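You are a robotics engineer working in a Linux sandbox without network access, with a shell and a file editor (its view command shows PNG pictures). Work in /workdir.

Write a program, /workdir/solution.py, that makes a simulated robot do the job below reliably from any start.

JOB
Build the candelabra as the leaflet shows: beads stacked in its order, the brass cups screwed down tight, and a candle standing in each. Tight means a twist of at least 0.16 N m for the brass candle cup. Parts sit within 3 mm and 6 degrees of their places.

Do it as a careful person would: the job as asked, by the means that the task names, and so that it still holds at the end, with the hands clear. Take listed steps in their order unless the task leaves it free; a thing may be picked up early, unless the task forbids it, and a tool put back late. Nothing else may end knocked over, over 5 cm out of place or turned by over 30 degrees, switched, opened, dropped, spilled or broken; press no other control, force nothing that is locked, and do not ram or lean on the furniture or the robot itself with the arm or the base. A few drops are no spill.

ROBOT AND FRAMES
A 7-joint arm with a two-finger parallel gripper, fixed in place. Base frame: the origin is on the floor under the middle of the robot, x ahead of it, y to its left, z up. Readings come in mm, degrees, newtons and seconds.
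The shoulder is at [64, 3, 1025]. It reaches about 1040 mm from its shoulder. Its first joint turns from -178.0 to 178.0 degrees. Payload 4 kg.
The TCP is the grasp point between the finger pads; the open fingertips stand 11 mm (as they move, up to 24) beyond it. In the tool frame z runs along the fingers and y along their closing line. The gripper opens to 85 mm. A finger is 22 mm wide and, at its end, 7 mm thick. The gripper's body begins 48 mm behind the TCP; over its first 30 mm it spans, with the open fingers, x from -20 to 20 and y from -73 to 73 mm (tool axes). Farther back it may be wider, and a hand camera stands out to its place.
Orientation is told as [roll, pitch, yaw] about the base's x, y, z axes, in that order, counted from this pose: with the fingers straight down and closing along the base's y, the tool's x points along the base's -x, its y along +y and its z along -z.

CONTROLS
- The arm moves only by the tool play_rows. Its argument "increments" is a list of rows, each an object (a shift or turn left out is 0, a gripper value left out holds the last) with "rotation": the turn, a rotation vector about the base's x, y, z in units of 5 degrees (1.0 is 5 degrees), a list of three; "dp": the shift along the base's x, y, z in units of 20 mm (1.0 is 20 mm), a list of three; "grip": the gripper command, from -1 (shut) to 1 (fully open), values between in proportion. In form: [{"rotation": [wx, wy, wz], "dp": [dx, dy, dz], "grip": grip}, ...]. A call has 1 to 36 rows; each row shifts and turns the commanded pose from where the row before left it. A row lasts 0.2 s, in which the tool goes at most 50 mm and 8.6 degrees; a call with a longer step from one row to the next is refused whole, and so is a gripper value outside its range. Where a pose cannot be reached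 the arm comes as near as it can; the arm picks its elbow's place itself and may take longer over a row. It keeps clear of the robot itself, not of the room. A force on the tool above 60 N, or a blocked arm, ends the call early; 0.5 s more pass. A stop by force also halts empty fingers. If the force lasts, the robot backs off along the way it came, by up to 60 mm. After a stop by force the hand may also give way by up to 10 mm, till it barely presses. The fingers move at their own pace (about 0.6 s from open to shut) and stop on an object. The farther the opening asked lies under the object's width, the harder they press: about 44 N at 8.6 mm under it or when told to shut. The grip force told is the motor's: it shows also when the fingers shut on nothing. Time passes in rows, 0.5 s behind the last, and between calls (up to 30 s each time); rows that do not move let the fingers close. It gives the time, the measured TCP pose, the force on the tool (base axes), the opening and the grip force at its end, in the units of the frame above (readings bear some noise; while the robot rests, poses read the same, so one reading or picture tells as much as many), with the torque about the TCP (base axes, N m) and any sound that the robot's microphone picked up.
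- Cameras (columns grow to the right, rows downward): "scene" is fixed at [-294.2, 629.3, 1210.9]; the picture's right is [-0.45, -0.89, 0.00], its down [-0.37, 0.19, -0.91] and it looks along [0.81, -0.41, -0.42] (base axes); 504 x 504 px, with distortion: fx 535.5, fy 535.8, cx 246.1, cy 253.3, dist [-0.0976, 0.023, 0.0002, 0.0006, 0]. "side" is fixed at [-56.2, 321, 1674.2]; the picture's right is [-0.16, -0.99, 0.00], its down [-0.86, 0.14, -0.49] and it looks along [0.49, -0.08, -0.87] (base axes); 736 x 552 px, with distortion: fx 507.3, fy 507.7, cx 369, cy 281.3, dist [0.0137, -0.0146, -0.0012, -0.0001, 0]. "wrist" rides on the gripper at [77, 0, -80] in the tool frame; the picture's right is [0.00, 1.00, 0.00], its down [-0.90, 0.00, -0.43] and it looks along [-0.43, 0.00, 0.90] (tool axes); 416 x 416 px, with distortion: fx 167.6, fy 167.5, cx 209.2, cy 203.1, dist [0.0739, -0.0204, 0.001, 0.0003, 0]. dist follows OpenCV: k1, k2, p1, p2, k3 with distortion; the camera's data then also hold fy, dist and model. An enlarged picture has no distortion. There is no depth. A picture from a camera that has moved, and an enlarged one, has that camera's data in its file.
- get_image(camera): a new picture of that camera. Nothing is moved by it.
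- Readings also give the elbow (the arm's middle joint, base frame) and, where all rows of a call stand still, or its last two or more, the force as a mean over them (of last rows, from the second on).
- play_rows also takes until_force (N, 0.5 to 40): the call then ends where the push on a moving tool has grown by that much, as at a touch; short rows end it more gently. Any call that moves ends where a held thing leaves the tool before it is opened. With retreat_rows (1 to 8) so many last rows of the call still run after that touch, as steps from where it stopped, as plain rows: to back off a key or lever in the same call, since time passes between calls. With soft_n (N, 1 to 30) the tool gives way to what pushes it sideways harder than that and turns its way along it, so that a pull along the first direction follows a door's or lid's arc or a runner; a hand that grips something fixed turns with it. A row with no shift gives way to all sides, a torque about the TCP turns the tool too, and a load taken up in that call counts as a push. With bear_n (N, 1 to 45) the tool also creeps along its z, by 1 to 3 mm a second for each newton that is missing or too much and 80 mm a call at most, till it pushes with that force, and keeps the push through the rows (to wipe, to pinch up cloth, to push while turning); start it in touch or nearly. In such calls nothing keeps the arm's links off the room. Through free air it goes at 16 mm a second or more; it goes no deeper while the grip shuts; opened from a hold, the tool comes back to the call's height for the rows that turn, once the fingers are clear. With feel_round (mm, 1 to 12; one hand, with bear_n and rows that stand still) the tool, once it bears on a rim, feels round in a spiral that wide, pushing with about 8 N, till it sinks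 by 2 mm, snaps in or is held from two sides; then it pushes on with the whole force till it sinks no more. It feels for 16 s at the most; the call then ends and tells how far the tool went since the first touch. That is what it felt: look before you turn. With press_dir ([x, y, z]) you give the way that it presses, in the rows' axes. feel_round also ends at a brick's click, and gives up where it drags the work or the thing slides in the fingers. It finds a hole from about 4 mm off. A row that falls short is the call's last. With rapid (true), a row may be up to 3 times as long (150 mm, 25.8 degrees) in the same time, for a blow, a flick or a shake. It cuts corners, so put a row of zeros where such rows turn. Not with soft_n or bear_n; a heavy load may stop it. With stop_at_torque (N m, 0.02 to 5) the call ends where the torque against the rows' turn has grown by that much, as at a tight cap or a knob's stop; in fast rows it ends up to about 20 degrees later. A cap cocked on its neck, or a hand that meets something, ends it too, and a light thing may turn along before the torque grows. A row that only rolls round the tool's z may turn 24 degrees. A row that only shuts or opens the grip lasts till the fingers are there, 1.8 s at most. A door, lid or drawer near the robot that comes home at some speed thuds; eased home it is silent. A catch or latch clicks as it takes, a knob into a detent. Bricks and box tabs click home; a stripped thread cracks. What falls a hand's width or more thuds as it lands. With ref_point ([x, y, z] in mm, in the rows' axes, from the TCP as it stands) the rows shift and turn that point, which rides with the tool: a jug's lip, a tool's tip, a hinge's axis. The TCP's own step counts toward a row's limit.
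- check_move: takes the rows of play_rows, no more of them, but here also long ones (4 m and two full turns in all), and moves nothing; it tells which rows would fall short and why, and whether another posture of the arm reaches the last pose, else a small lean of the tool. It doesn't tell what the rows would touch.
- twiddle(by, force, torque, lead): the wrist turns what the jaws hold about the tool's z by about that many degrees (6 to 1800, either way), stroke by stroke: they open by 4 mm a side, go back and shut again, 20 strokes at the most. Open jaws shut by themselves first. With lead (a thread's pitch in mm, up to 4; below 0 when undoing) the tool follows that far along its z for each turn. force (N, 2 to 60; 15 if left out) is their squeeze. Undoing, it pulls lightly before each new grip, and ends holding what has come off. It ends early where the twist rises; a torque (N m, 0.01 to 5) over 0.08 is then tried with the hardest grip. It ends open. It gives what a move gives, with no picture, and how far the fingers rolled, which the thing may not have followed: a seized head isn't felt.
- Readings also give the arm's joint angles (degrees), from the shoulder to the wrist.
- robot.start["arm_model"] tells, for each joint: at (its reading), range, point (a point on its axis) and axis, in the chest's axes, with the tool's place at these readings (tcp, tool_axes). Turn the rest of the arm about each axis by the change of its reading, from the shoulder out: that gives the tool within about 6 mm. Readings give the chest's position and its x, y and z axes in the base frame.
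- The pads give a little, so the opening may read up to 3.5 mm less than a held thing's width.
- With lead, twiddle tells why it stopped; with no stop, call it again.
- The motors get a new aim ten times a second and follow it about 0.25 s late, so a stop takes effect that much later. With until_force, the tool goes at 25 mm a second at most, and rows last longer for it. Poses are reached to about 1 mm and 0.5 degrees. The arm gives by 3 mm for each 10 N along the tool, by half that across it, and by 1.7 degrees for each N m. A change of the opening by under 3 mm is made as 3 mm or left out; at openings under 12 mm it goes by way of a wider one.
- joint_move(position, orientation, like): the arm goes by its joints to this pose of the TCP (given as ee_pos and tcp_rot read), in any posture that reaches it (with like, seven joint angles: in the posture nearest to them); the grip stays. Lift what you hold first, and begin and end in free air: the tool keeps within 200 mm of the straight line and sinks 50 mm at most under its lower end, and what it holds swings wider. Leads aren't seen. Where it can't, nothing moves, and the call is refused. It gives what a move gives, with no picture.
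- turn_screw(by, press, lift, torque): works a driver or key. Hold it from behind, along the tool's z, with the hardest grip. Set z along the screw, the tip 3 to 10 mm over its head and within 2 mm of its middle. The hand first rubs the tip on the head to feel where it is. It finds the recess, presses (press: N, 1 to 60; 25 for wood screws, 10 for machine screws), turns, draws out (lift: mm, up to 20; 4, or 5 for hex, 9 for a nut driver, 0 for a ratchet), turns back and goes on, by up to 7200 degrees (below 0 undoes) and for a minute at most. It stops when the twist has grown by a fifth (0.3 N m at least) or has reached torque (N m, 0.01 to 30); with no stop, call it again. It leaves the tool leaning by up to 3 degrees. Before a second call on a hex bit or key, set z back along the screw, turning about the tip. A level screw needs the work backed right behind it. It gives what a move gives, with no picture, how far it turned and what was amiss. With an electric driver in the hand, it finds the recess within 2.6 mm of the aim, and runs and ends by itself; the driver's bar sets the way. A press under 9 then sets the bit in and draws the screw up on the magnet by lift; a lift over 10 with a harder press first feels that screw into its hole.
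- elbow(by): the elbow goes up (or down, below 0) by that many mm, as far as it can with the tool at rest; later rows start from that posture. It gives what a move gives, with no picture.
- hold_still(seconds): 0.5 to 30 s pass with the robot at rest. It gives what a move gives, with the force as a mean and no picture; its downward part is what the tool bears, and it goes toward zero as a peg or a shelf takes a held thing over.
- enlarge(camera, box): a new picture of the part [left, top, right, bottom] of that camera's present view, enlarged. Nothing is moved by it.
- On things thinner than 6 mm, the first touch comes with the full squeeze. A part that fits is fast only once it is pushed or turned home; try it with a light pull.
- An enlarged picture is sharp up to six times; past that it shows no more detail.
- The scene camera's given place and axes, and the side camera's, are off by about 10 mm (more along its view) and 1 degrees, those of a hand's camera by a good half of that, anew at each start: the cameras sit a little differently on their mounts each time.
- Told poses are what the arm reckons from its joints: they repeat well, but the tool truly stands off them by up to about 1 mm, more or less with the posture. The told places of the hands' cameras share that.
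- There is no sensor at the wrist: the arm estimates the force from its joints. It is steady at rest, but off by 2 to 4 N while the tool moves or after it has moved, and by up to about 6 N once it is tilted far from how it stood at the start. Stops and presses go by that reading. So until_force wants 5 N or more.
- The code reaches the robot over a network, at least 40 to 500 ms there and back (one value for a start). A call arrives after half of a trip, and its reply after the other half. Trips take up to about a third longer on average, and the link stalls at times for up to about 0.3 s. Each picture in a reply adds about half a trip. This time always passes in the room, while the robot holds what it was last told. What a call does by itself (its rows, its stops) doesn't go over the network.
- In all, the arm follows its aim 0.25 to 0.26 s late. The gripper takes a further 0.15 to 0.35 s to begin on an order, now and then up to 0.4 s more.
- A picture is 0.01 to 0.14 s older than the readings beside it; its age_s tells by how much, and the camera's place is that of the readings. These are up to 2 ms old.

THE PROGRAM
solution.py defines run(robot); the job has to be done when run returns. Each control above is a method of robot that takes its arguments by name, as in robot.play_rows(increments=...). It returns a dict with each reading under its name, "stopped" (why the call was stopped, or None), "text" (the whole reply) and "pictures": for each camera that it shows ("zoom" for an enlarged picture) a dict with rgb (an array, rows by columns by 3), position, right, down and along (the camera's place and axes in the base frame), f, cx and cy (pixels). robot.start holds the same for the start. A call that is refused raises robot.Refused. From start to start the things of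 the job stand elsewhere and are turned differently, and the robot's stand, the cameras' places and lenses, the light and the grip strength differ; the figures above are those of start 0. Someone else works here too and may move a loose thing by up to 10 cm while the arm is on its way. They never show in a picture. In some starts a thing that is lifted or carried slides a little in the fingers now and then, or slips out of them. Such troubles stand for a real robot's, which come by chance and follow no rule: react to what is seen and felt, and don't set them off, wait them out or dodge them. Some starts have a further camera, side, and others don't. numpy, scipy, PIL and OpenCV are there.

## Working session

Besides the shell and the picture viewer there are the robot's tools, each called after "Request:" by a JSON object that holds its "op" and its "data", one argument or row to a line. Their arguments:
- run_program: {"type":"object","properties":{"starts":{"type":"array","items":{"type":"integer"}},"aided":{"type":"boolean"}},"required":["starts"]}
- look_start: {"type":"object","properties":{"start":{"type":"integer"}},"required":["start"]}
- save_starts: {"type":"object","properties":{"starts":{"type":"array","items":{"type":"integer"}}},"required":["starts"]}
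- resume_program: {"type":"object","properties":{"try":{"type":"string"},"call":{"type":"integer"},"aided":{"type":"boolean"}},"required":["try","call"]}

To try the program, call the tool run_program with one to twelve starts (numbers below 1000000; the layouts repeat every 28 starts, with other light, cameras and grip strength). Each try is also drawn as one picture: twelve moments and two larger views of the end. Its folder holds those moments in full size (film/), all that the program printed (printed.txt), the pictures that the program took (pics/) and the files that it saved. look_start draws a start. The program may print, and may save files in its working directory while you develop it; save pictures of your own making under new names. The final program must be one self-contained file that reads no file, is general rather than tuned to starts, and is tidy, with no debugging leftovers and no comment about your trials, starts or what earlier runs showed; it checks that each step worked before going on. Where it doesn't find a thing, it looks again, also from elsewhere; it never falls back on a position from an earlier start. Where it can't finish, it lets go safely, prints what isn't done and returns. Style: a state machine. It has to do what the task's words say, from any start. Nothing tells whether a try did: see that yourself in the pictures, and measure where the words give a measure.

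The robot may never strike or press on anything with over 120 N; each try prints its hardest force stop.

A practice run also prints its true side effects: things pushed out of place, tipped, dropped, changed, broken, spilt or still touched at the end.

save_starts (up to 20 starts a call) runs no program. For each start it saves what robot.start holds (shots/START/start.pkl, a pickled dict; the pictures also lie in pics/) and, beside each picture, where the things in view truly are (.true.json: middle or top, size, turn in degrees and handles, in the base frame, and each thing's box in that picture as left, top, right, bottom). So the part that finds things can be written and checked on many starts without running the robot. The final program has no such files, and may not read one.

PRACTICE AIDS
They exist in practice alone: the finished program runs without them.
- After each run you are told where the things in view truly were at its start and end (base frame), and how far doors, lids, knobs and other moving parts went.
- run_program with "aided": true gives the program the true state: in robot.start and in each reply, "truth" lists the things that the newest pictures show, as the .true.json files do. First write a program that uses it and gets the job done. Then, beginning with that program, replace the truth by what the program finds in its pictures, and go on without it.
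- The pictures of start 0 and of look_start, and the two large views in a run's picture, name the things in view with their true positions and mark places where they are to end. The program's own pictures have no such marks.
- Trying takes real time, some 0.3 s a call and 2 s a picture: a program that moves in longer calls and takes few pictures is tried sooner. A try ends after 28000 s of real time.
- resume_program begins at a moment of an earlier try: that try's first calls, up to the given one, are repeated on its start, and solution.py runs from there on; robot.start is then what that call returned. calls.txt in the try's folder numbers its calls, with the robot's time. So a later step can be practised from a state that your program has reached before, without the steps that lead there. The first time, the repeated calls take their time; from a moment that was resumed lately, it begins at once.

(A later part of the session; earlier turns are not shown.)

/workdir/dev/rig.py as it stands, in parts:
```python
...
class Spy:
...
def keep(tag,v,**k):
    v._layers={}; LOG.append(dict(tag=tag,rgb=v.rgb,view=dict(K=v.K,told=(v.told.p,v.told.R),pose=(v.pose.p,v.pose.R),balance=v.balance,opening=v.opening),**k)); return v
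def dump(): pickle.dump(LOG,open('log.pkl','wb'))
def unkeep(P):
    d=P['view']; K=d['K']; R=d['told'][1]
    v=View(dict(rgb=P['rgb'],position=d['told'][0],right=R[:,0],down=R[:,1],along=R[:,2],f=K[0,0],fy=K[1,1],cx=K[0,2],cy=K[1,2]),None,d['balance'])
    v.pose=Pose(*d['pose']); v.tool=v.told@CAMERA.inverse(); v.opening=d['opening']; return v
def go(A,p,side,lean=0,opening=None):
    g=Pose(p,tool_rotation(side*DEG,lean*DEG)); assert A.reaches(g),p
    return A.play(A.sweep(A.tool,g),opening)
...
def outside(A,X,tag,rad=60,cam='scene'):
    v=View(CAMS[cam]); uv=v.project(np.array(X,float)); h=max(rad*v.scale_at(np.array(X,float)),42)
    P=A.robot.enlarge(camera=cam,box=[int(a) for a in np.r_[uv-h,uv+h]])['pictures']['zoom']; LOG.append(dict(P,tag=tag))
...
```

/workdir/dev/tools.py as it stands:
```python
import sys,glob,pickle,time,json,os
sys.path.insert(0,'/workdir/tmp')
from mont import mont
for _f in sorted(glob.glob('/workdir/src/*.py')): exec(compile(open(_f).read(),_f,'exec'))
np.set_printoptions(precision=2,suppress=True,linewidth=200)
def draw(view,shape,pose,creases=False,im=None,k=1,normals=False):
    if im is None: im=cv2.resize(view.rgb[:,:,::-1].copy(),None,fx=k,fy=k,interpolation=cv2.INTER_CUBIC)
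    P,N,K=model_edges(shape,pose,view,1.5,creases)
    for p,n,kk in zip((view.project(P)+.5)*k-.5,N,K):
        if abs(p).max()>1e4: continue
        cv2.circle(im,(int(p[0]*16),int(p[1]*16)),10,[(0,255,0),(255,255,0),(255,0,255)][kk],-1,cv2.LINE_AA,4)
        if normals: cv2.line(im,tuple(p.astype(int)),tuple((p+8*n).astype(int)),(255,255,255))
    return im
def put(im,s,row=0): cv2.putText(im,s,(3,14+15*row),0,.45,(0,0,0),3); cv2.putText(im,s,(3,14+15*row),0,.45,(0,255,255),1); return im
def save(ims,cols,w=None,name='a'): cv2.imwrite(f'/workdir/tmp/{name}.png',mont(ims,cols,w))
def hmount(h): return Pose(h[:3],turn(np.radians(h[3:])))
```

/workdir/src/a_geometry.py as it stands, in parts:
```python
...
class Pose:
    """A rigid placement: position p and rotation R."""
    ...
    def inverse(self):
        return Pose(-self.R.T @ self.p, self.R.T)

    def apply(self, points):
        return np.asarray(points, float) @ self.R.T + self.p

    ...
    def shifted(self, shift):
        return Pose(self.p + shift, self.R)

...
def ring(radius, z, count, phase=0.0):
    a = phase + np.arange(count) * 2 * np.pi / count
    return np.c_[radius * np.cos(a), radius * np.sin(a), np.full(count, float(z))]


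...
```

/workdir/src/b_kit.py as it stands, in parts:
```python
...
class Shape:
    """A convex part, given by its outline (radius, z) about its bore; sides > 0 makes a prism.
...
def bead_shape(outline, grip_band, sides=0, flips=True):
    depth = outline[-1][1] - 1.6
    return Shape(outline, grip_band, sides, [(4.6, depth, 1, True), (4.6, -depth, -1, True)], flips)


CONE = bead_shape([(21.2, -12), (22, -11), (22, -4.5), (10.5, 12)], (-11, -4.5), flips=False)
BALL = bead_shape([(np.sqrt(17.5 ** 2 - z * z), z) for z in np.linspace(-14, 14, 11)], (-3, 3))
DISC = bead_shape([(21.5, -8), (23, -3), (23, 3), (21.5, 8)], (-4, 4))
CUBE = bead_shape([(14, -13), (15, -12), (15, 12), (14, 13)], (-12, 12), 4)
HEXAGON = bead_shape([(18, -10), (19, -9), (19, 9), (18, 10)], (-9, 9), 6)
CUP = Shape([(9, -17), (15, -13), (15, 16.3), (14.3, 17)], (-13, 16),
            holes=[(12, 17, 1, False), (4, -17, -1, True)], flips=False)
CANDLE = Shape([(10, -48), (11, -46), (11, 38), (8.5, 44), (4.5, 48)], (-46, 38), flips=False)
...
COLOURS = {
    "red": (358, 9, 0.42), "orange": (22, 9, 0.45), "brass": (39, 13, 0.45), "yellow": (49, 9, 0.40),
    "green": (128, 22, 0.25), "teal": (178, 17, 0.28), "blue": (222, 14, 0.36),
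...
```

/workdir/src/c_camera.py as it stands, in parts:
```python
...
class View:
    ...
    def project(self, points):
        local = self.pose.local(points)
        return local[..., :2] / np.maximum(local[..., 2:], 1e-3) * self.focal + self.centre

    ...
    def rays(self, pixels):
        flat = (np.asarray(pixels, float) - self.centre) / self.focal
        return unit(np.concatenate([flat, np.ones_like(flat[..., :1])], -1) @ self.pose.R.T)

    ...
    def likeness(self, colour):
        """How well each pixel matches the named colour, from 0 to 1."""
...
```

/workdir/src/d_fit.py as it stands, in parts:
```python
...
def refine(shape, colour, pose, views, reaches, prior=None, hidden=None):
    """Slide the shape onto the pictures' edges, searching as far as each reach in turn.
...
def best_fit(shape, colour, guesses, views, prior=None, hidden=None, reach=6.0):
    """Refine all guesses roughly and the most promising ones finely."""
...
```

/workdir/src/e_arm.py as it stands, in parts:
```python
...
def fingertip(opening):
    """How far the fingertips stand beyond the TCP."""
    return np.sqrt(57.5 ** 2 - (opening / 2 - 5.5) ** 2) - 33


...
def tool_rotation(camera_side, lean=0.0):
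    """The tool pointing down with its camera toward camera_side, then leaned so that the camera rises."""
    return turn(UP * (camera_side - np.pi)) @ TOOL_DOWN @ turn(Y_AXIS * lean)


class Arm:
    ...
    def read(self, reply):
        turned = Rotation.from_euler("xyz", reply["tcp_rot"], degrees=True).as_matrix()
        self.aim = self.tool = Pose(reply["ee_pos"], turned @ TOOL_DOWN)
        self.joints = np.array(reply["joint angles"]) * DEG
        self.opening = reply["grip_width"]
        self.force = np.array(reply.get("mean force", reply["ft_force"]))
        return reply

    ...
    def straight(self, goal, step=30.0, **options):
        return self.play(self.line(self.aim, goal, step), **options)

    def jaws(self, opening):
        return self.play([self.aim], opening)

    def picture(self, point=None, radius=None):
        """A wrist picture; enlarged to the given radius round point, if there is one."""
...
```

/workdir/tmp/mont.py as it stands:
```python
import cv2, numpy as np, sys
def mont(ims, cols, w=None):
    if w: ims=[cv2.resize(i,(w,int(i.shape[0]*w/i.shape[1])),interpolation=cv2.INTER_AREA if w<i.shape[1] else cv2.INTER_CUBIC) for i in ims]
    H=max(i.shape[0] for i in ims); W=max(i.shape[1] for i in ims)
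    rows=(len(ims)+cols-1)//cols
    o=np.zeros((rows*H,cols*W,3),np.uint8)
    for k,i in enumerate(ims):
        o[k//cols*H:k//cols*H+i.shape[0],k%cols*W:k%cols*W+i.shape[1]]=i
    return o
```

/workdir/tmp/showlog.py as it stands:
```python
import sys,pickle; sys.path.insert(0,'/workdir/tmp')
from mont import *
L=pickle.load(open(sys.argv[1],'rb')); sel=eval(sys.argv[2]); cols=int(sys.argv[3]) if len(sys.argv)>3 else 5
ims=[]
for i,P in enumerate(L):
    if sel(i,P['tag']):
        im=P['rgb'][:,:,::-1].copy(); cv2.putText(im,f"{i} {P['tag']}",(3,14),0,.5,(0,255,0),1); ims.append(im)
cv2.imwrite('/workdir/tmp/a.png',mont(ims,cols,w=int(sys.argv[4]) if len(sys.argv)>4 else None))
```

```bash
cd /workdir; python tmp/showlog.py runs/009_start7/log.pkl "lambda i,t:True" 4 416
```

```text
(no output)
```

View /workdir/tmp/a.png

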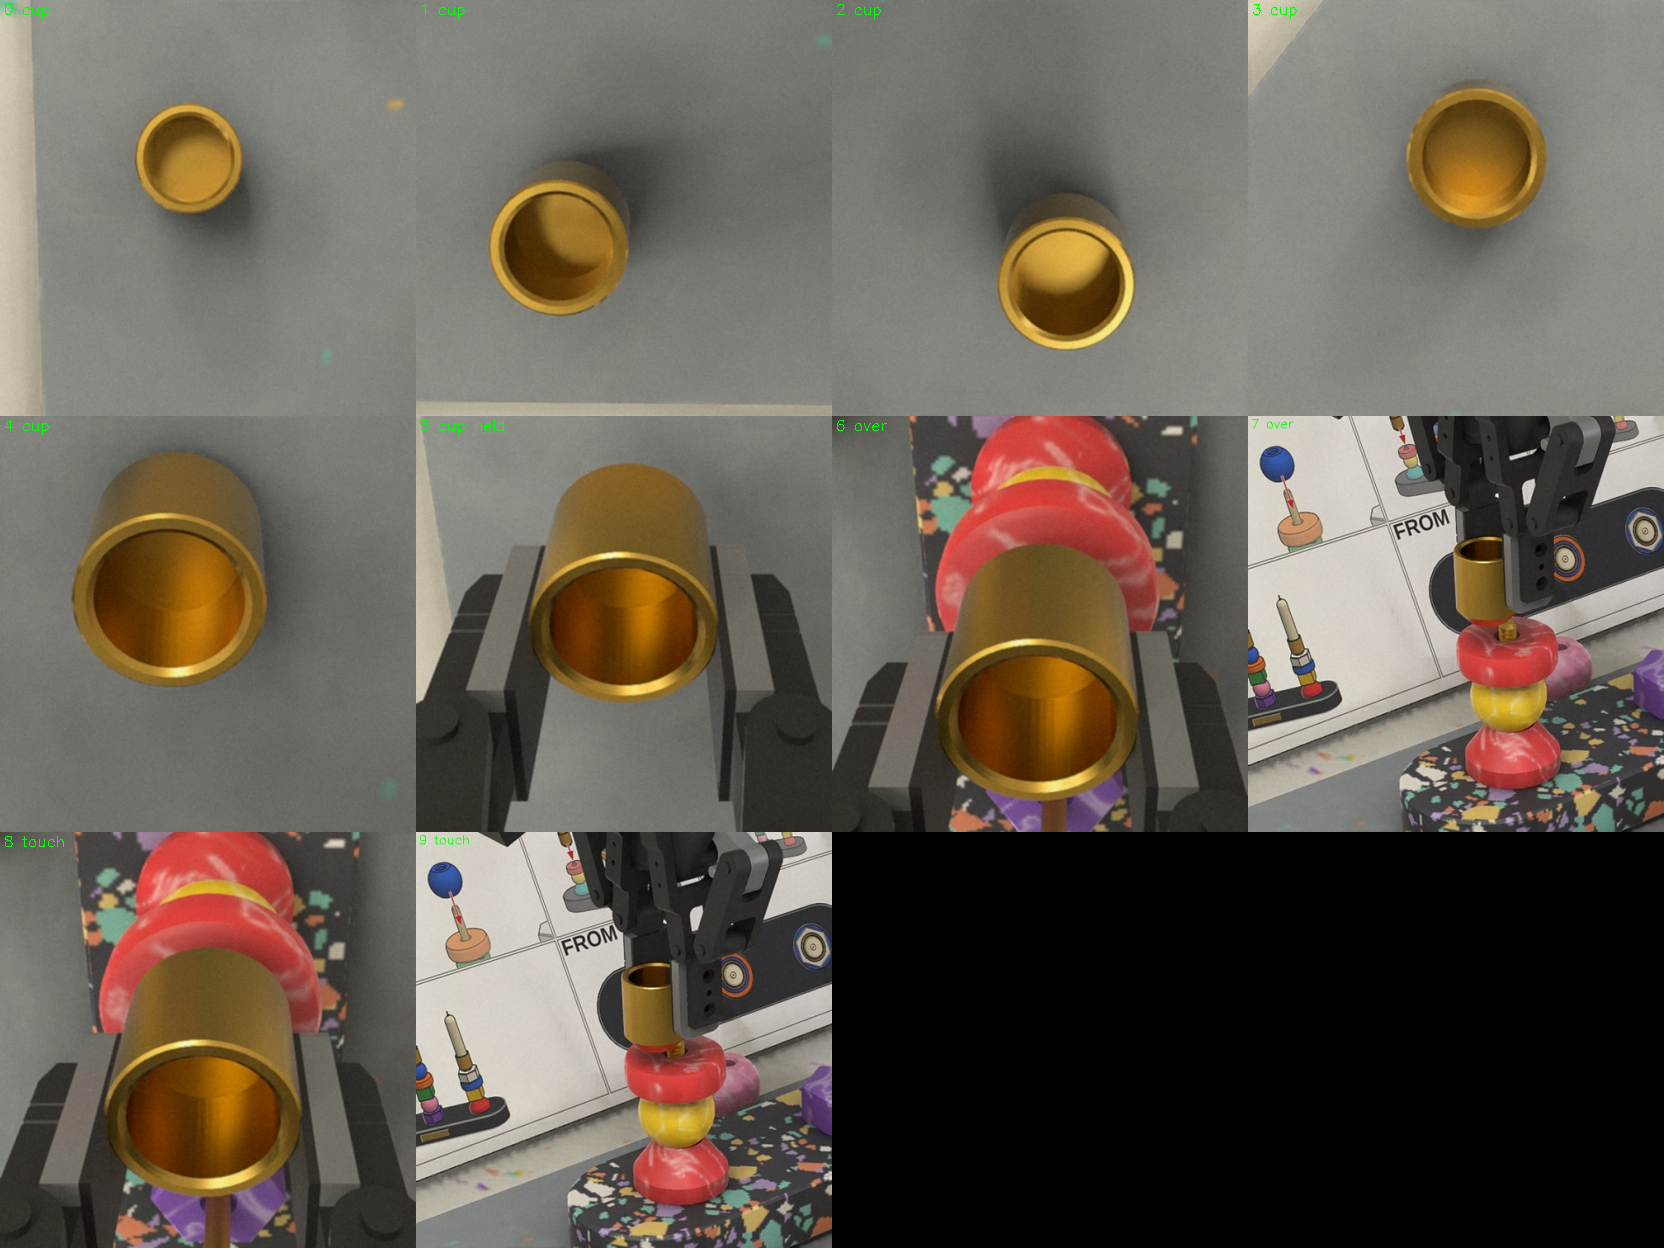

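```bash
cd /workdir; cat > dev/t3.py <<'E'
from rig import *
L=pickle.load(open('/workdir/runs/009_start7/log.pkl','rb'))
V=[unkeep(P) for P in L[:5]]
# triangulate rim centre
px=[(189,158),(558-416,248),(1067-832,283),(1476-1248,158),(169,600-416)]
A=np.zeros((3,3));b=np.zeros(3)
for v,p in zip(V,px):
    d=v.rays(np.array(p,float)); M=np.eye(3)-np.outer(d,d); A+=M; b+=M@v.pose.p
X=np.linalg.solve(A,b); print(X,[v.project(X)-p for v,p in zip(V,px)])
f=best_fit(CUP,'brass',[Pose(X-[0,0,17])],V); print(f.pose.p,f.pose.axis,f.score,f.support)
ims=[draw(v,CUP,f.pose,k=1.5) for v in V]+[cv2.resize(cv2.cvtColor((v.likeness('brass')*255).astype(np.uint8),cv2.COLOR_GRAY2BGR),None,fx=1.5,fy=1.5) for v in V[4:]]
save(ims,3)
E
cd dev; python t3.py
```

```text
[455.31 141.37 781.96] [array([-1.9 ,  0.01]), array([-0.22, -0.88]), array([-2.09,  0.  ]), array([0.02, 0.24]), array([-0.96,  0.11])]
[455.38 139.97 763.93] [-0.01  0.08  1.  ] 12.176632426178935 0.41149293805758236
```

View /workdir/tmp/a.png

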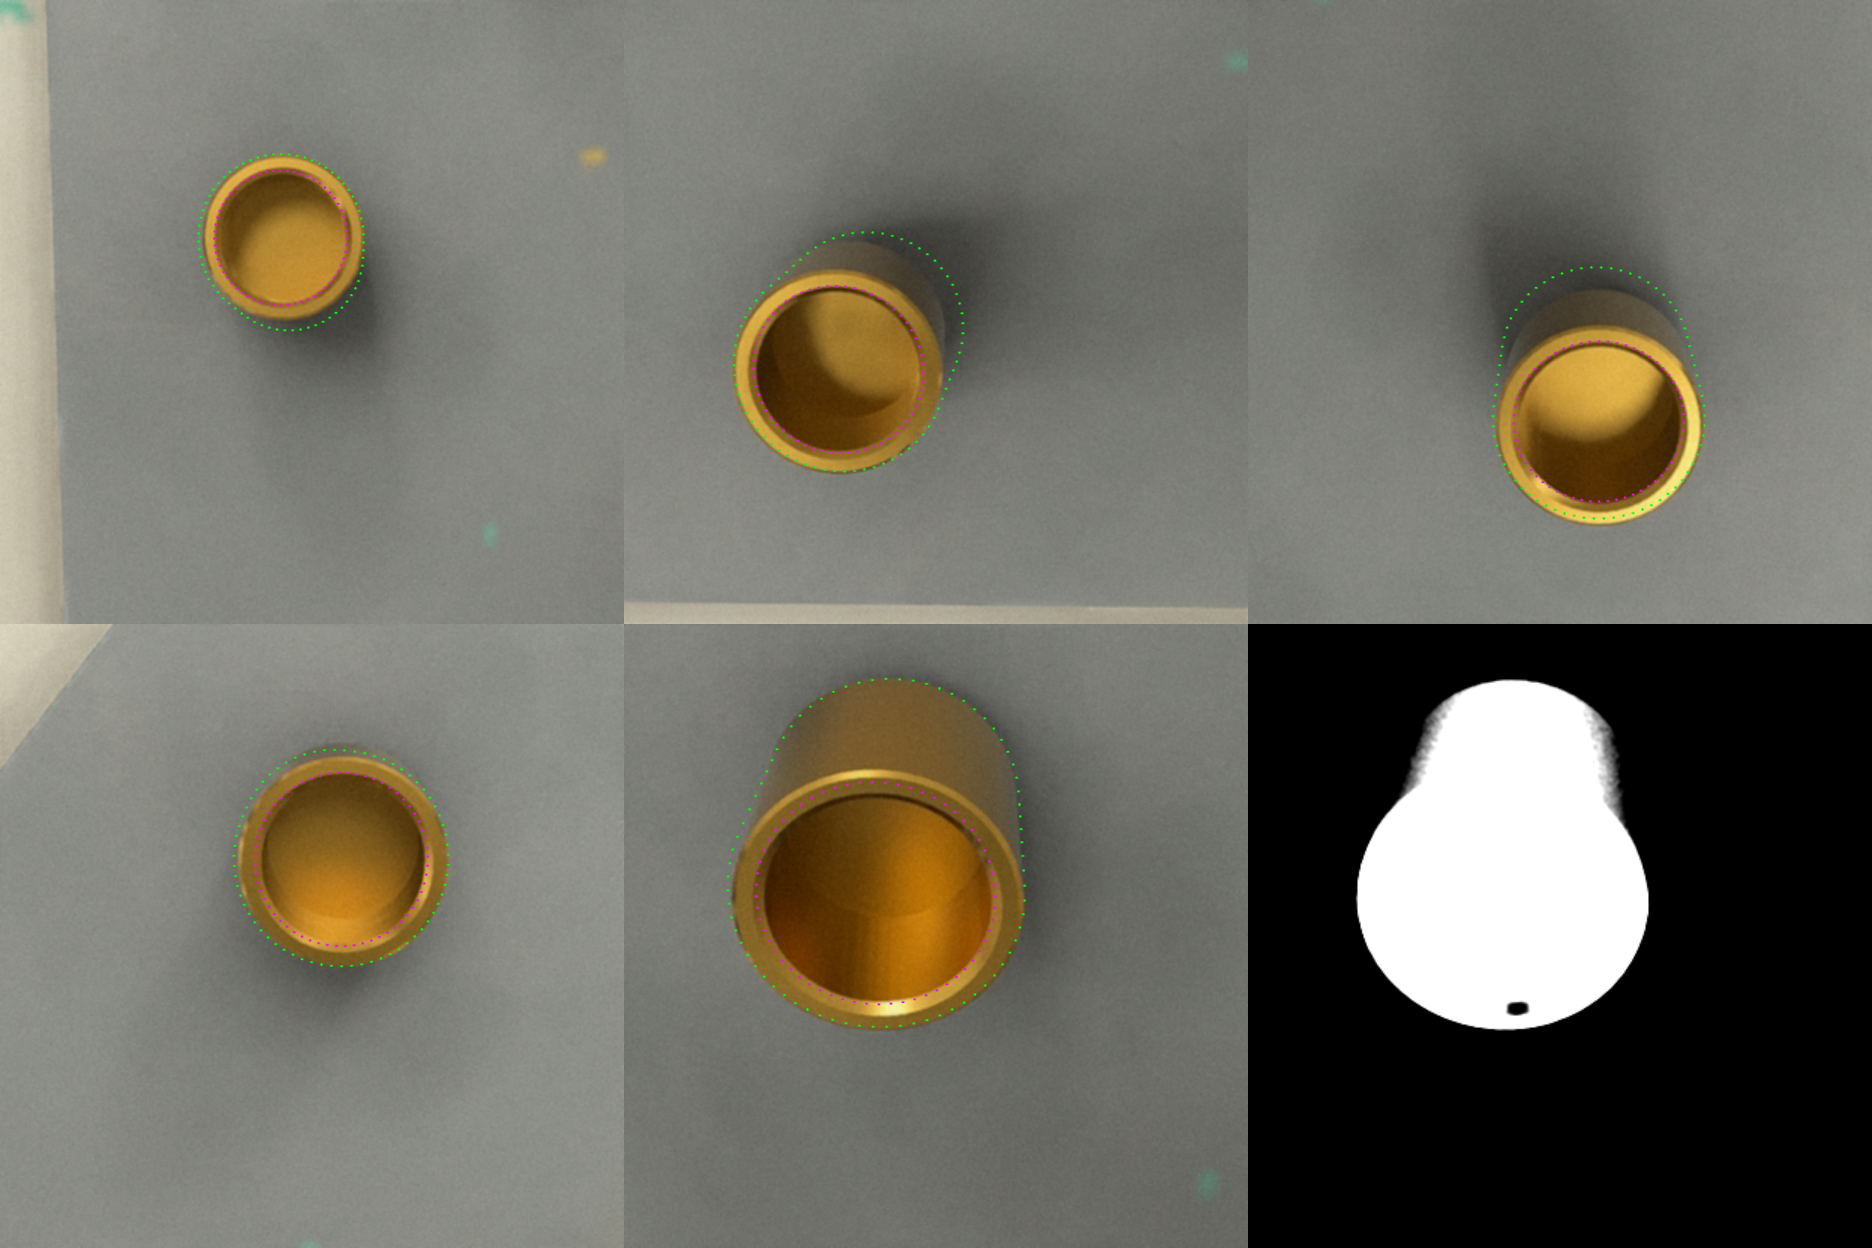

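```bash
cd /workdir; cat > dev/t3.py <<'E'
from rig import *
L=pickle.load(open('/workdir/runs/009_start7/log.pkl','rb'))
V=[unkeep(P) for P in L[:5]]
X=np.array([455.31,141.37,781.96])
ims=[]
for v in V[1:]+[unkeep(L[5])]:
    k=2;im=cv2.resize(v.rgb[:,:,::-1].copy(),None,fx=k,fy=k,interpolation=cv2.INTER_CUBIC)
    im=np.clip((im/255.)**.7*255,0,255).astype(np.uint8)
    o=X if len(ims)<4 else X+[0,0,30]
    for r,z,c in ((14.5,-.8,(0,255,0)),(11.5,-1,(255,0,255)),(12.5,0,(255,255,0)),(14.5,-28,(0,0,255)),(11.5,-20,(255,0,0))):
        for p in (v.project(ring(r,z,60)+o)+.5)*k-.5: cv2.circle(im,(int(p[0]*16),int(p[1]*16)),14,c,-1,cv2.LINE_AA,4)
    ims.append(im)
save([ims[0],ims[1],ims[3],ims[4]],2)
E
cd dev; python t3.py
```

```text
(no output)
```

View /workdir/tmp/a.png

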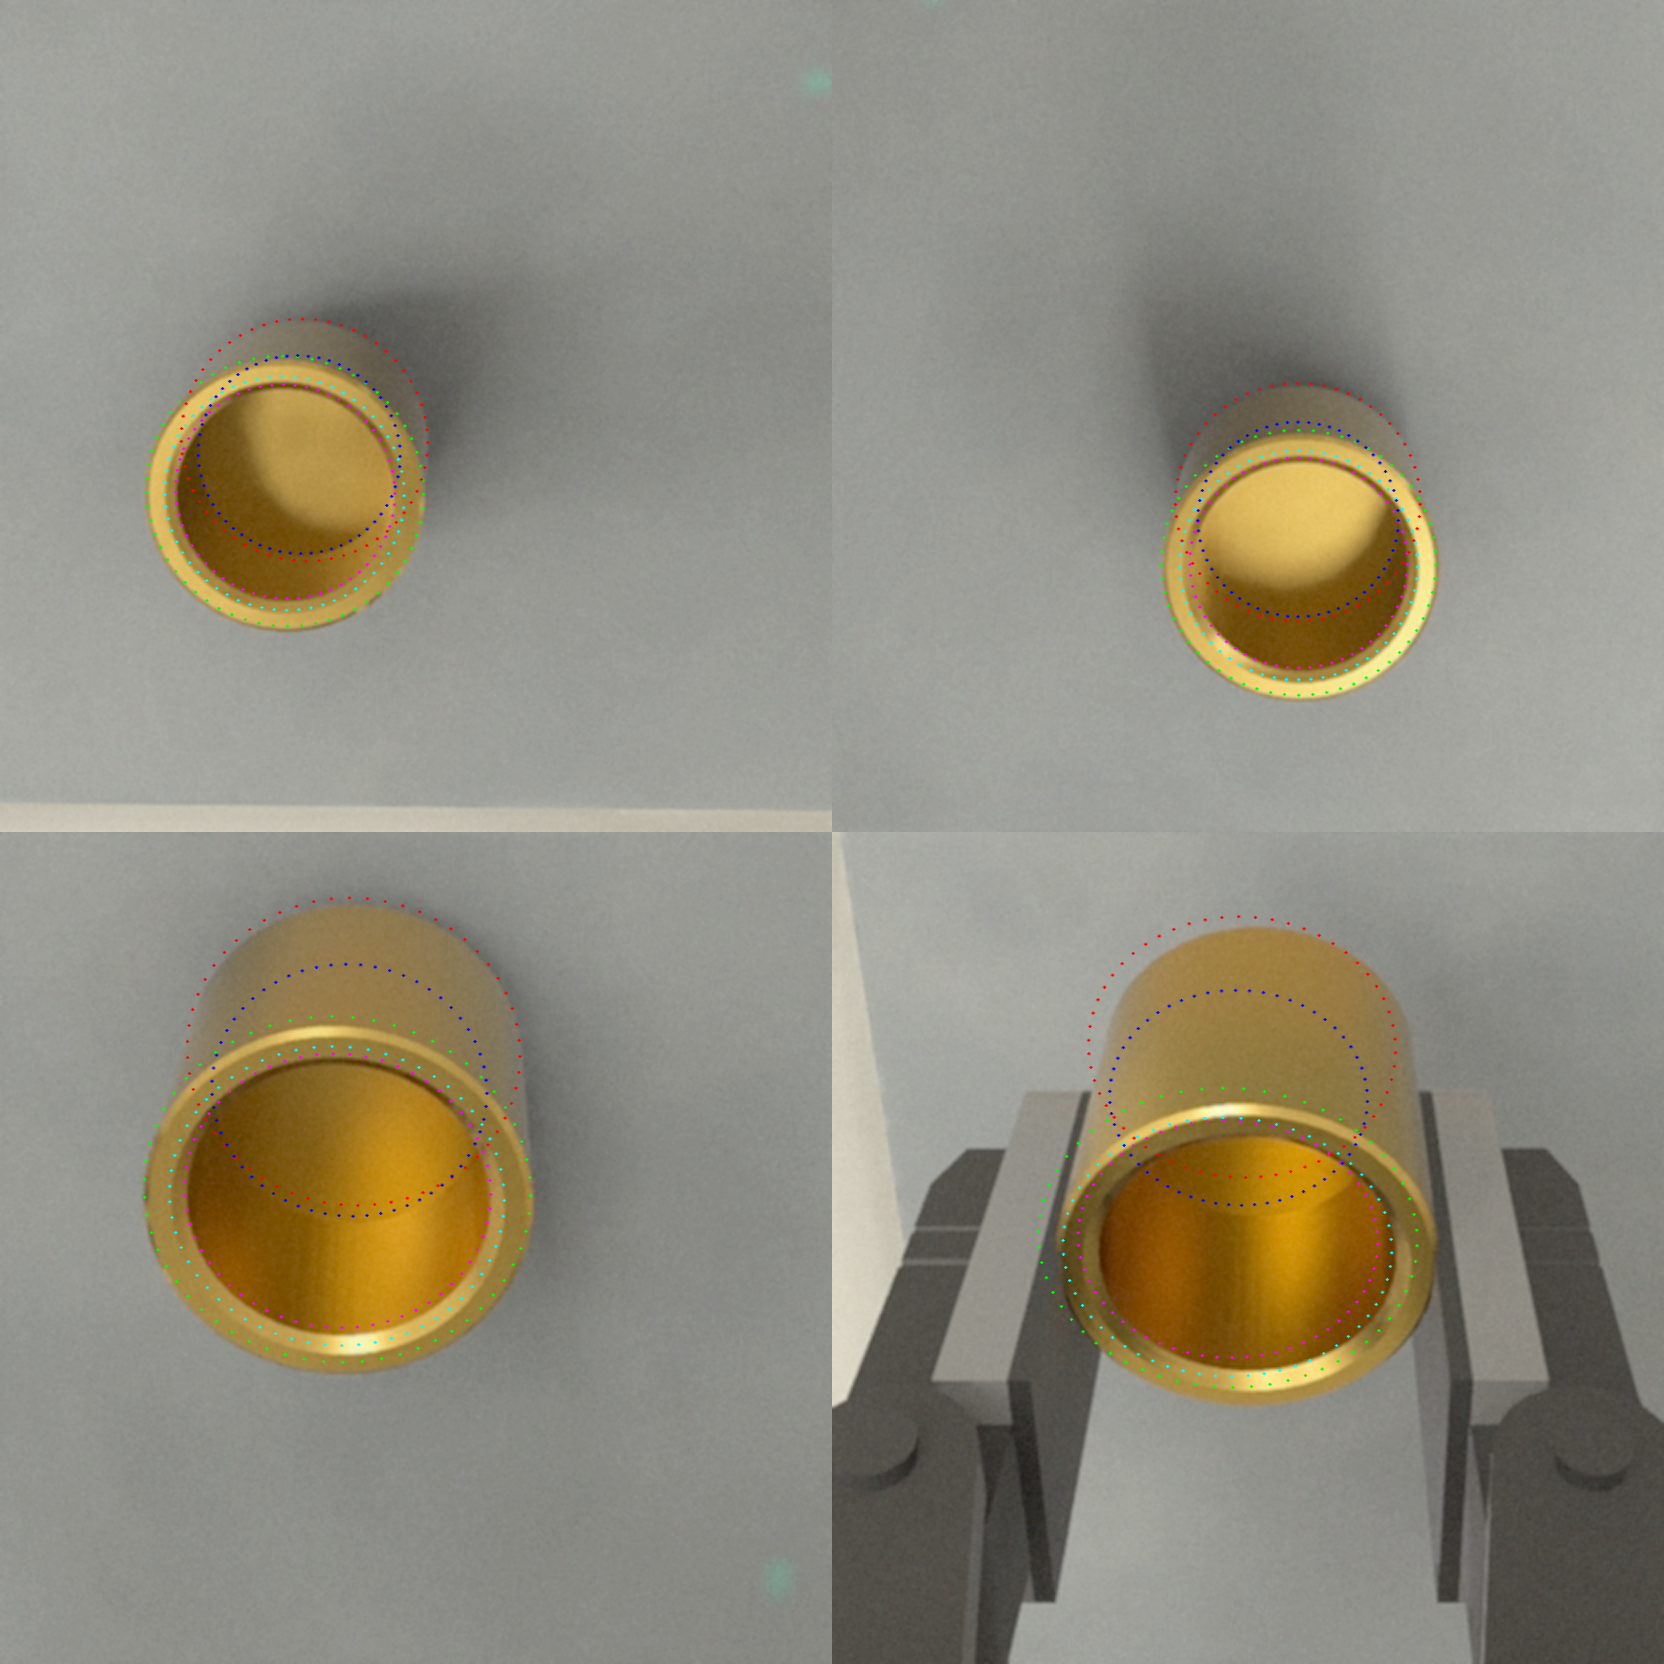

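```bash
cd /workdir; cat > dev/t3.py <<'E'
from rig import *
from scipy.optimize import minimize
L=pickle.load(open('/workdir/runs/009_start7/log.pkl','rb'))
V=[unkeep(P) for P in L[:5]]
COLOURS['brass']=(39,13,.3)
def mk(x): 
    H,R,zf,ri,zi=x
    return Shape([(9,-H/2),(R,-H/2+zf),(R,H/2-.7),(R-.7,H/2)],(-13,16),holes=[(ri,H/2-zi,1,False),(R-.3,H/2-.3,1,False)])
def sc(x,show=False):
    s=mk(x); p=Pose([455.3,141.4,749+x[0]/2]); pr=(p,np.diag([0,0,1e4,1e7,1e7,0]))
    f=refine(s,'brass',p,V,(2,1.5,1,.8,.8),pr)
    if show: print(x,f.pose.p,f.score,f.support); return s,f
    return -f.score
r=minimize(sc,[34,14.5,5,11.5,1],method='Nelder-Mead',options=dict(initial_simplex=np.array([34,14.5,5,11.5,1])+np.r_[np.zeros((1,5)),np.diag([1,.3,1,.3,.5])],maxfev=200))
s,f=sc(r.x,True)
for H in (32,33,34,35,36): sc([H,14.5,5,11.5,1],True)
L8=pickle.load(open('/workdir/runs/008_start7/log.pkl','rb'))
def tune(name,col,mk,x0,c):
    V=[unkeep(P) for P in L8 if P['tag']==name and 'view' in P]
    def sc(x):
        s=mk(x); p=Pose(c); return -refine(s,col,p,V,(2,1.5,1,.8,.8),(p,np.diag([0,0,1e4,1e7,1e7,0]))).score
    x0=np.array(x0,float); r=minimize(sc,x0,method='Nelder-Mead',options=dict(initial_simplex=x0+np.r_[np.zeros((1,len(x0))),.6*np.eye(len(x0))],maxfev=200)); print(name,sc(x0),r.x,r.fun)
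tune('cone','red',lambda x:bead_shape([(21.2,-12),(x[0],-11),(x[0],x[1]),(x[2],12)],(0,0)),[22,-4.5,10.5],[526,-374,761])
tune('disc','red',lambda x:bead_shape([(x[0],-8),(x[2],-x[1]),(x[2],x[1]),(x[0],8)],(0,0)),[21.5,3,23],[581,189,757])
E
cd dev; python t3.py; cd ..; python tmp/showlog.py runs/008_start7/log.pkl "lambda i,t:t in ('cone','disc')" 4 416
```

```text
[34.72 14.34  5.85 11.31  1.4 ] [455.38 141.24 766.36] 28.231209025253992 0.7150370224495786
[32, 14.5, 5, 11.5, 1] [455.35 141.2  765.  ] 6.219463541087232 0.4903866980833329
[33, 14.5, 5, 11.5, 1] [455.35 141.19 765.5 ] 15.658214904260422 0.5786636936809242
[34, 14.5, 5, 11.5, 1] [455.33 141.23 766.  ] 21.090337516741126 0.6434673761280049
[35, 14.5, 5, 11.5, 1] [455.4  141.19 766.5 ] 14.985513000245337 0.6143393654073541
[36, 14.5, 5, 11.5, 1] [455.45 141.17 767.  ] 2.3175803656552056 0.46806379048502794
cone -55.7187501864116 [22.12 -3.64 11.12] -74.42308256358632
disc -74.4316066970836 [21.48  3.53 23.1 ] -81.01485696467834
```

View /workdir/tmp/a.png

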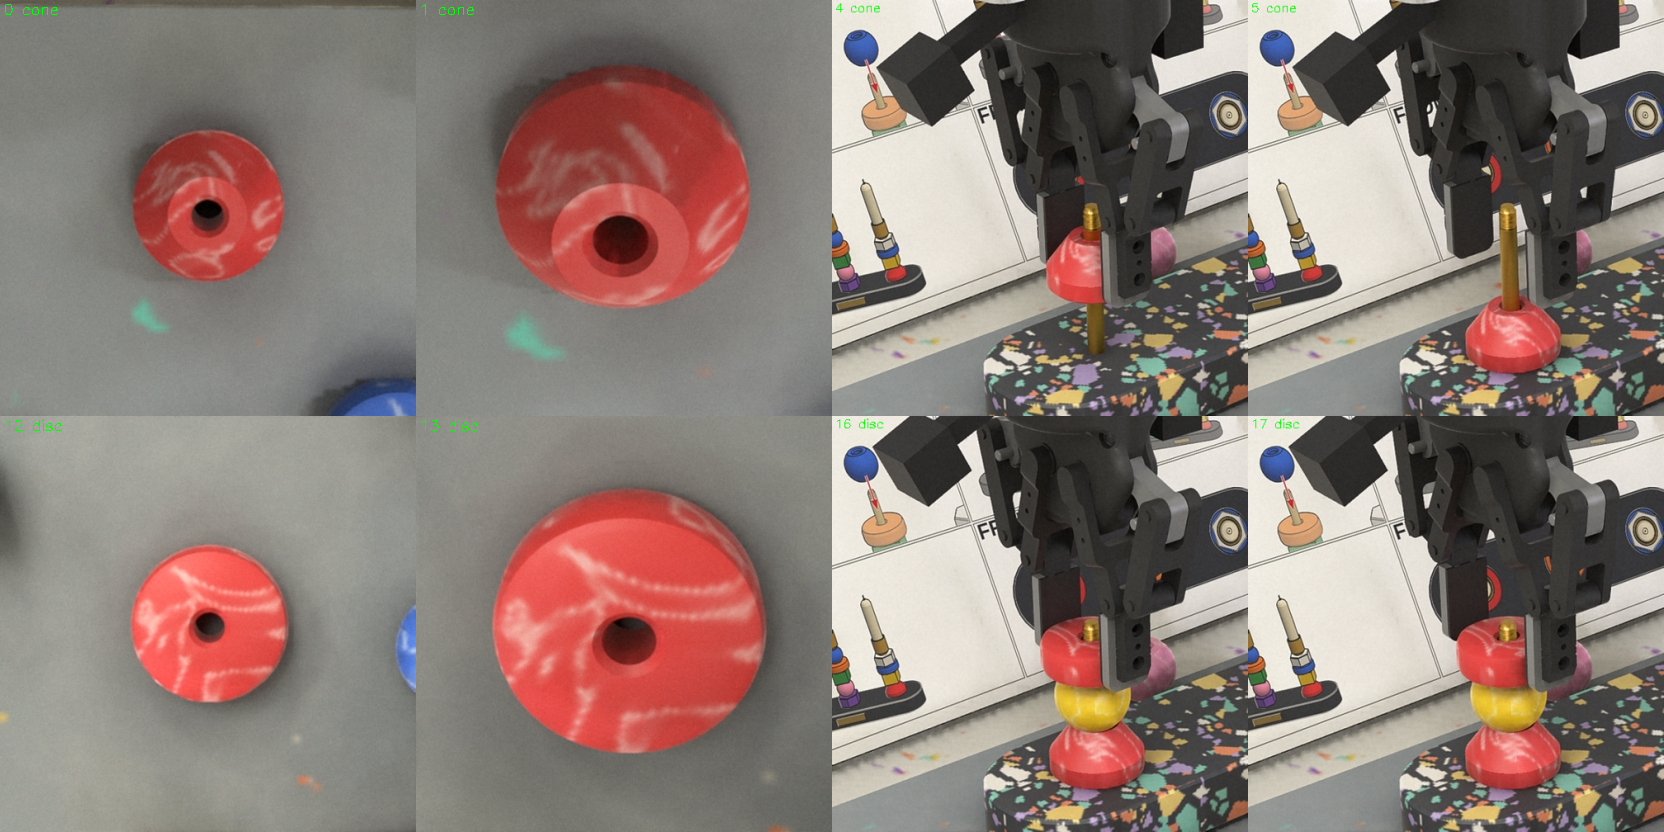

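```bash
cd /workdir; python - <<'E'
s=open('src/b_kit.py').read()
s=s.replace("(22, -4.5), (10.5, 12)], (-11, -4.5)","(22, -3.8), (11, 12)], (-11, -4)").replace("(23, -3), (23, 3)","(23, -3.5), (23, 3.5)")
s=s.replace('''CUP = Shape([(9, -17), (15, -13), (15, 16.3), (14.3, 17)], (-13, 16),
            holes=[(12, 17, 1, False), (4, -17, -1, True)], flips=False)''','''CUP = Shape([(9, -17), (14.45, -11.5), (14.45, 16.4), (13.8, 17)], (-11, 16),
            holes=[(11.4, 16, 1, False), (4, -17, -1, True)], flips=False)''')
s=s.replace('"brass": (39, 13, 0.45)','"brass": (39, 13, 0.36)')
open('src/b_kit.py','w').write(s)
E
cat > solution.py <<'E'
import sys; sys.path.insert(0,'/workdir/dev')
from rig import *
def run(robot):
    st=pickle.load(open('/workdir/shots/7/start.pkl','rb'))
    R=Spy(robot); cur=robot.start; R.start=st
    A=Arm(R); A.read(cur); A.mount=hmount(np.array([4.73,-2.55,-4.19,0.2,-0.03,0.04])); A.balance=np.array([.97,.98,1.05])
    try: main(A)
    finally: dump()
def main(A):
    c=np.array([455.3,141.2,766.]); rod=np.array([651.6,67.6,856]); V=[]
    go(A,[*c[:2],950],90)
    g=Pose([*c[:2],749+9+fingertip(29)],tool_rotation(90*DEG))
    A.straight(g.shifted([0,0,30]),opening=46); A.straight(g,step=5,until_force=10)
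    A.jaws(0); held=A.tool.inverse()@Pose(c)
    A.straight(A.aim.shifted([0,0,30])); v=keep('cup held',A.picture(A.tool.apply(held.p),35))
    f2=best_fit(CUP,'brass',[v.tool@held],[v]); h2=v.tool.inverse()@f2.pose; print('held',held.p,held.axis,h2.p,h2.axis,f2.score,f2.support)
    A.straight(Pose([*A.tool.p[:2],950],A.tool.R)); go(A,[*rod[:2],950],90)
    z=rod[2]+9+fingertip(29)
    A.straight(Pose([*rod[:2],z+5],tool_rotation(90*DEG))); keep('over',A.picture(rod,40)); outside(A,rod,'over',40)
    A.straight(Pose([*rod[:2],z-9],tool_rotation(90*DEG)),step=1,until_force=6); keep('touch',A.picture(rod,40)); outside(A,rod,'touch',40)
    print('cup bottom - rod top',A.tool.p[2]-z)
    for k in range(4):
        r=A.read(A.robot.twiddle(by=360,lead=1.25,torque=.25)); print(r['text'])
        v=keep('tw',A.picture(rod,40)); outside(A,rod,'tw',40)
        f2=best_fit(CUP,'brass',[Pose(rod+[0,0,13])],[v],lambda g:(Pose(rod),np.diag([20,20,0,1e6,1e6,0]))); print('cup bottom',f2.pose.p[2]-17-rod[2],f2.support,'tool',A.tool.p[2]-z)
E
```

```text
(no output)
```

Request:
{"op": "resume_program", "data": {
  "try": "008_start7",
  "call": 110,
  "aided": true
}}

```text
start 7: the program ran to its end; ended at 324 s after 26 calls; force stops 0; side effects: none; picture: runs/010_start7/film.png
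truly, at the start (base frame, mm): candelabra base middle [651.0, -33.0, 827.0], turned -90.0 degrees; teal cone bead middle [545.0, -140.0, 761.0], turned -175.0 degrees; yellow ball bead middle [730.0, -228.0, 763.0], turned 18.0 degrees; red disc bead middle [581.0, 189.0, 757.0], turned -50.0 degrees; purple hexagon bead middle [645.0, -390.0, 759.0], turned 71.0 degrees; pink ball bead middle [744.0, -29.0, 763.0], turned -91.0 degrees; green cube bead middle [432.0, -429.0, 762.0], turned -14.0 degrees; orange disc bead middle [658.0, 266.0, 757.0], turned 86.0 degrees; blue ball bead middle [653.0, 182.0, 763.0], turned -155.0 degrees; red cone bead middle [526.0, -374.0, 761.0], turned 100.0 degrees; yellow cube bead middle [567.0, 97.0, 762.0], turned 158.0 degrees; blue disc bead middle [469.0, -298.0, 757.0], turned 107.0 degrees; white hexagon bead middle [633.0, 381.0, 755.0], turned -73.0 degrees; candle middle [491.0, -87.0, 805.0], turned -90.0 degrees; candle middle [491.0, -142.0, 805.0], turned -90.0 degrees; candle middle [491.0, -197.0, 805.0], turned -90.0 degrees
truly, at the end (base frame, mm): candelabra base middle [651.0, -32.0, 827.0], turned -90.0 degrees; teal cone bead middle [545.0, -140.0, 761.0], turned -175.0 degrees; yellow ball bead middle [652.0, 68.0, 819.0], turned -167.0 degrees; red disc bead middle [652.0, 68.0, 841.0], turned -50.0 degrees; purple hexagon bead middle [651.0, -32.0, 791.0], turned -91.0 degrees; pink ball bead middle [744.0, -29.0, 763.0], turned -91.0 degrees; green cube bead middle [432.0, -429.0, 762.0], turned -14.0 degrees; orange disc bead middle [658.0, 266.0, 757.0], turned 86.0 degrees; blue ball bead middle [653.0, 183.0, 763.0], turned -155.0 degrees; red cone bead middle [651.0, 68.0, 793.0], turned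 -74.0 degrees; yellow cube bead middle [567.0, 97.0, 762.0], turned 158.0 degrees; blue disc bead middle [469.0, -298.0, 757.0], turned 107.0 degrees; white hexagon bead middle [633.0, 381.0, 755.0], turned -74.0 degrees; candle middle [491.0, -87.0, 805.0], turned -90.0 degrees; candle middle [491.0, -142.0, 805.0], turned -90.0 degrees; candle middle [491.0, -197.0, 805.0], turned -90.0 degrees
 0.05]
grip_width: 44.0
gripper_force: 0.0
joint angles: [20.2, 48.2, 29.4, 67.0, -23.2, 70.3, -81.4]
elbow: [358.0, 103.0, 1302.9]
chest position: [0.0, -0.1, 1024.8]
chest axes: [[1.0, 0.0, 0.0], [0.0, 1.0, 0.0], [0.0, 0.0, 1.0]]
fingers rolled: 360.0
strokes: 3
cup bottom -3.243164907091682 0.8852218264938366 tool -3.4912845426127888
#18 twiddle t=254.9 p=[651.5, 68.0, 884.0] r=[-0.5, -0.5, 89.3] F=[-0.7, 0.3, -0.2] M=[0.02, -0.02, 0.08] w=44.0 g=0.1 {'mean force': [-0.68, 0.22, -0.13], 'fingers rolled': 360.0, 'strokes': 4} {'by': 360, 'lead': 1.25, 'torque': 0.25}
t: 254.9
ee_pos: [651.5, 68.0, 884.0]
tcp_rot: [-0.5, -0.5, 89.3]
ft_force: [-0.7, 0.3, -0.2]
mean force: [-0.68, 0.22, -0.13]
moment: [0.02, -0.02, 0.08]
grip_width: 44.0
gripper_force: 0.1
joint angles: [18.3, 47.3, 25.1, 67.7, -20.2, 68.6, -83.9]
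elbow: [357.1, 92.1, 1308.2]
chest position: [0.0, -0.1, 1024.8]
chest axes: [[1.0, 0.0, 0.0], [0.0, 1.0, 0.0], [0.0, 0.0, 1.0]]
fingers rolled: 360.0
strokes: 4
cup bottom -4.405281745134403 0.8427451167666387 tool -4.791284542612743
#21 twiddle t=289.2 p=[651.5, 68.0, 883.7] r=[-0.7, -0.3, 89.7] F=[-0.9, 0.8, 1.0] M=[-0.09, -0.14, -0.02] w=44.0 g=0.0 {'mean force': [-0.86, 0.83, 1.07], 'fingers rolled': 360.0, 'strokes': 4} {'by': 360, 'lead': 1.25, 'torque': 0.25}
t: 289.2
ee_pos: [651.5, 68.0, 883.7]
tcp_rot: [-0.7, -0.3, 89.7]
ft_force: [-0.9, 0.8, 1.0]
mean force: [-0.86, 0.83, 1.07]
moment: [-0.09, -0.14, -0.02]
grip_width: 44.0
gripper_force: 0.0
joint angles: [17.4, 46.9, 22.9, 67.9, -18.2, 67.9, -84.8]
elbow: [356.9, 87.0, 1310.0]
chest position: [0.0, -0.1, 1024.8]
chest axes: [[1.0, 0.0, 0.0], [0.0, 1.0, 0.0], [0.0, 0.0, 1.0]]
fingers rolled: 360.0
strokes: 4
cup bottom -5.623028167419193 0.7229105712943171 tool -5.091284542612698
#24 twiddle t=322.7 p=[651.2, 67.3, 883.2] r=[-1.0, -0.5, 89.8] F=[-1.7, 1.3, 0.0] M=[-0.08, -0.27, 0.02] w=44.0 g=0.1 {'mean force': [-1.31, 1.18, 0.0], 'fingers rolled': 360.0, 'strokes': 4} {'by': 360, 'lead': 1.25, 'torque': 0.25}
t: 322.7
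ee_pos: [651.2, 67.3, 883.2]
tcp_rot: [-1.0, -0.5, 89.8]
ft_force: [-1.7, 1.3, 0.0]
mean force: [-1.31, 1.18, 0.0]
moment: [-0.08, -0.27, 0.02]
grip_width: 44.0
gripper_force: 0.1
joint angles: [16.8, 46.6, 21.6, 68.5, -17.4, 67.0, -85.0]
elbow: [356.0, 83.1, 1312.0]
chest position: [0.0, -0.1, 1024.8]
chest axes: [[1.0, 0.0, 0.0], [0.0, 1.0, 0.0], [0.0, 0.0, 1.0]]
fingers rolled: 360.0
strokes: 4
cup bottom -6.739790297464879 0.692162331998312 tool -5.591284542612698
```

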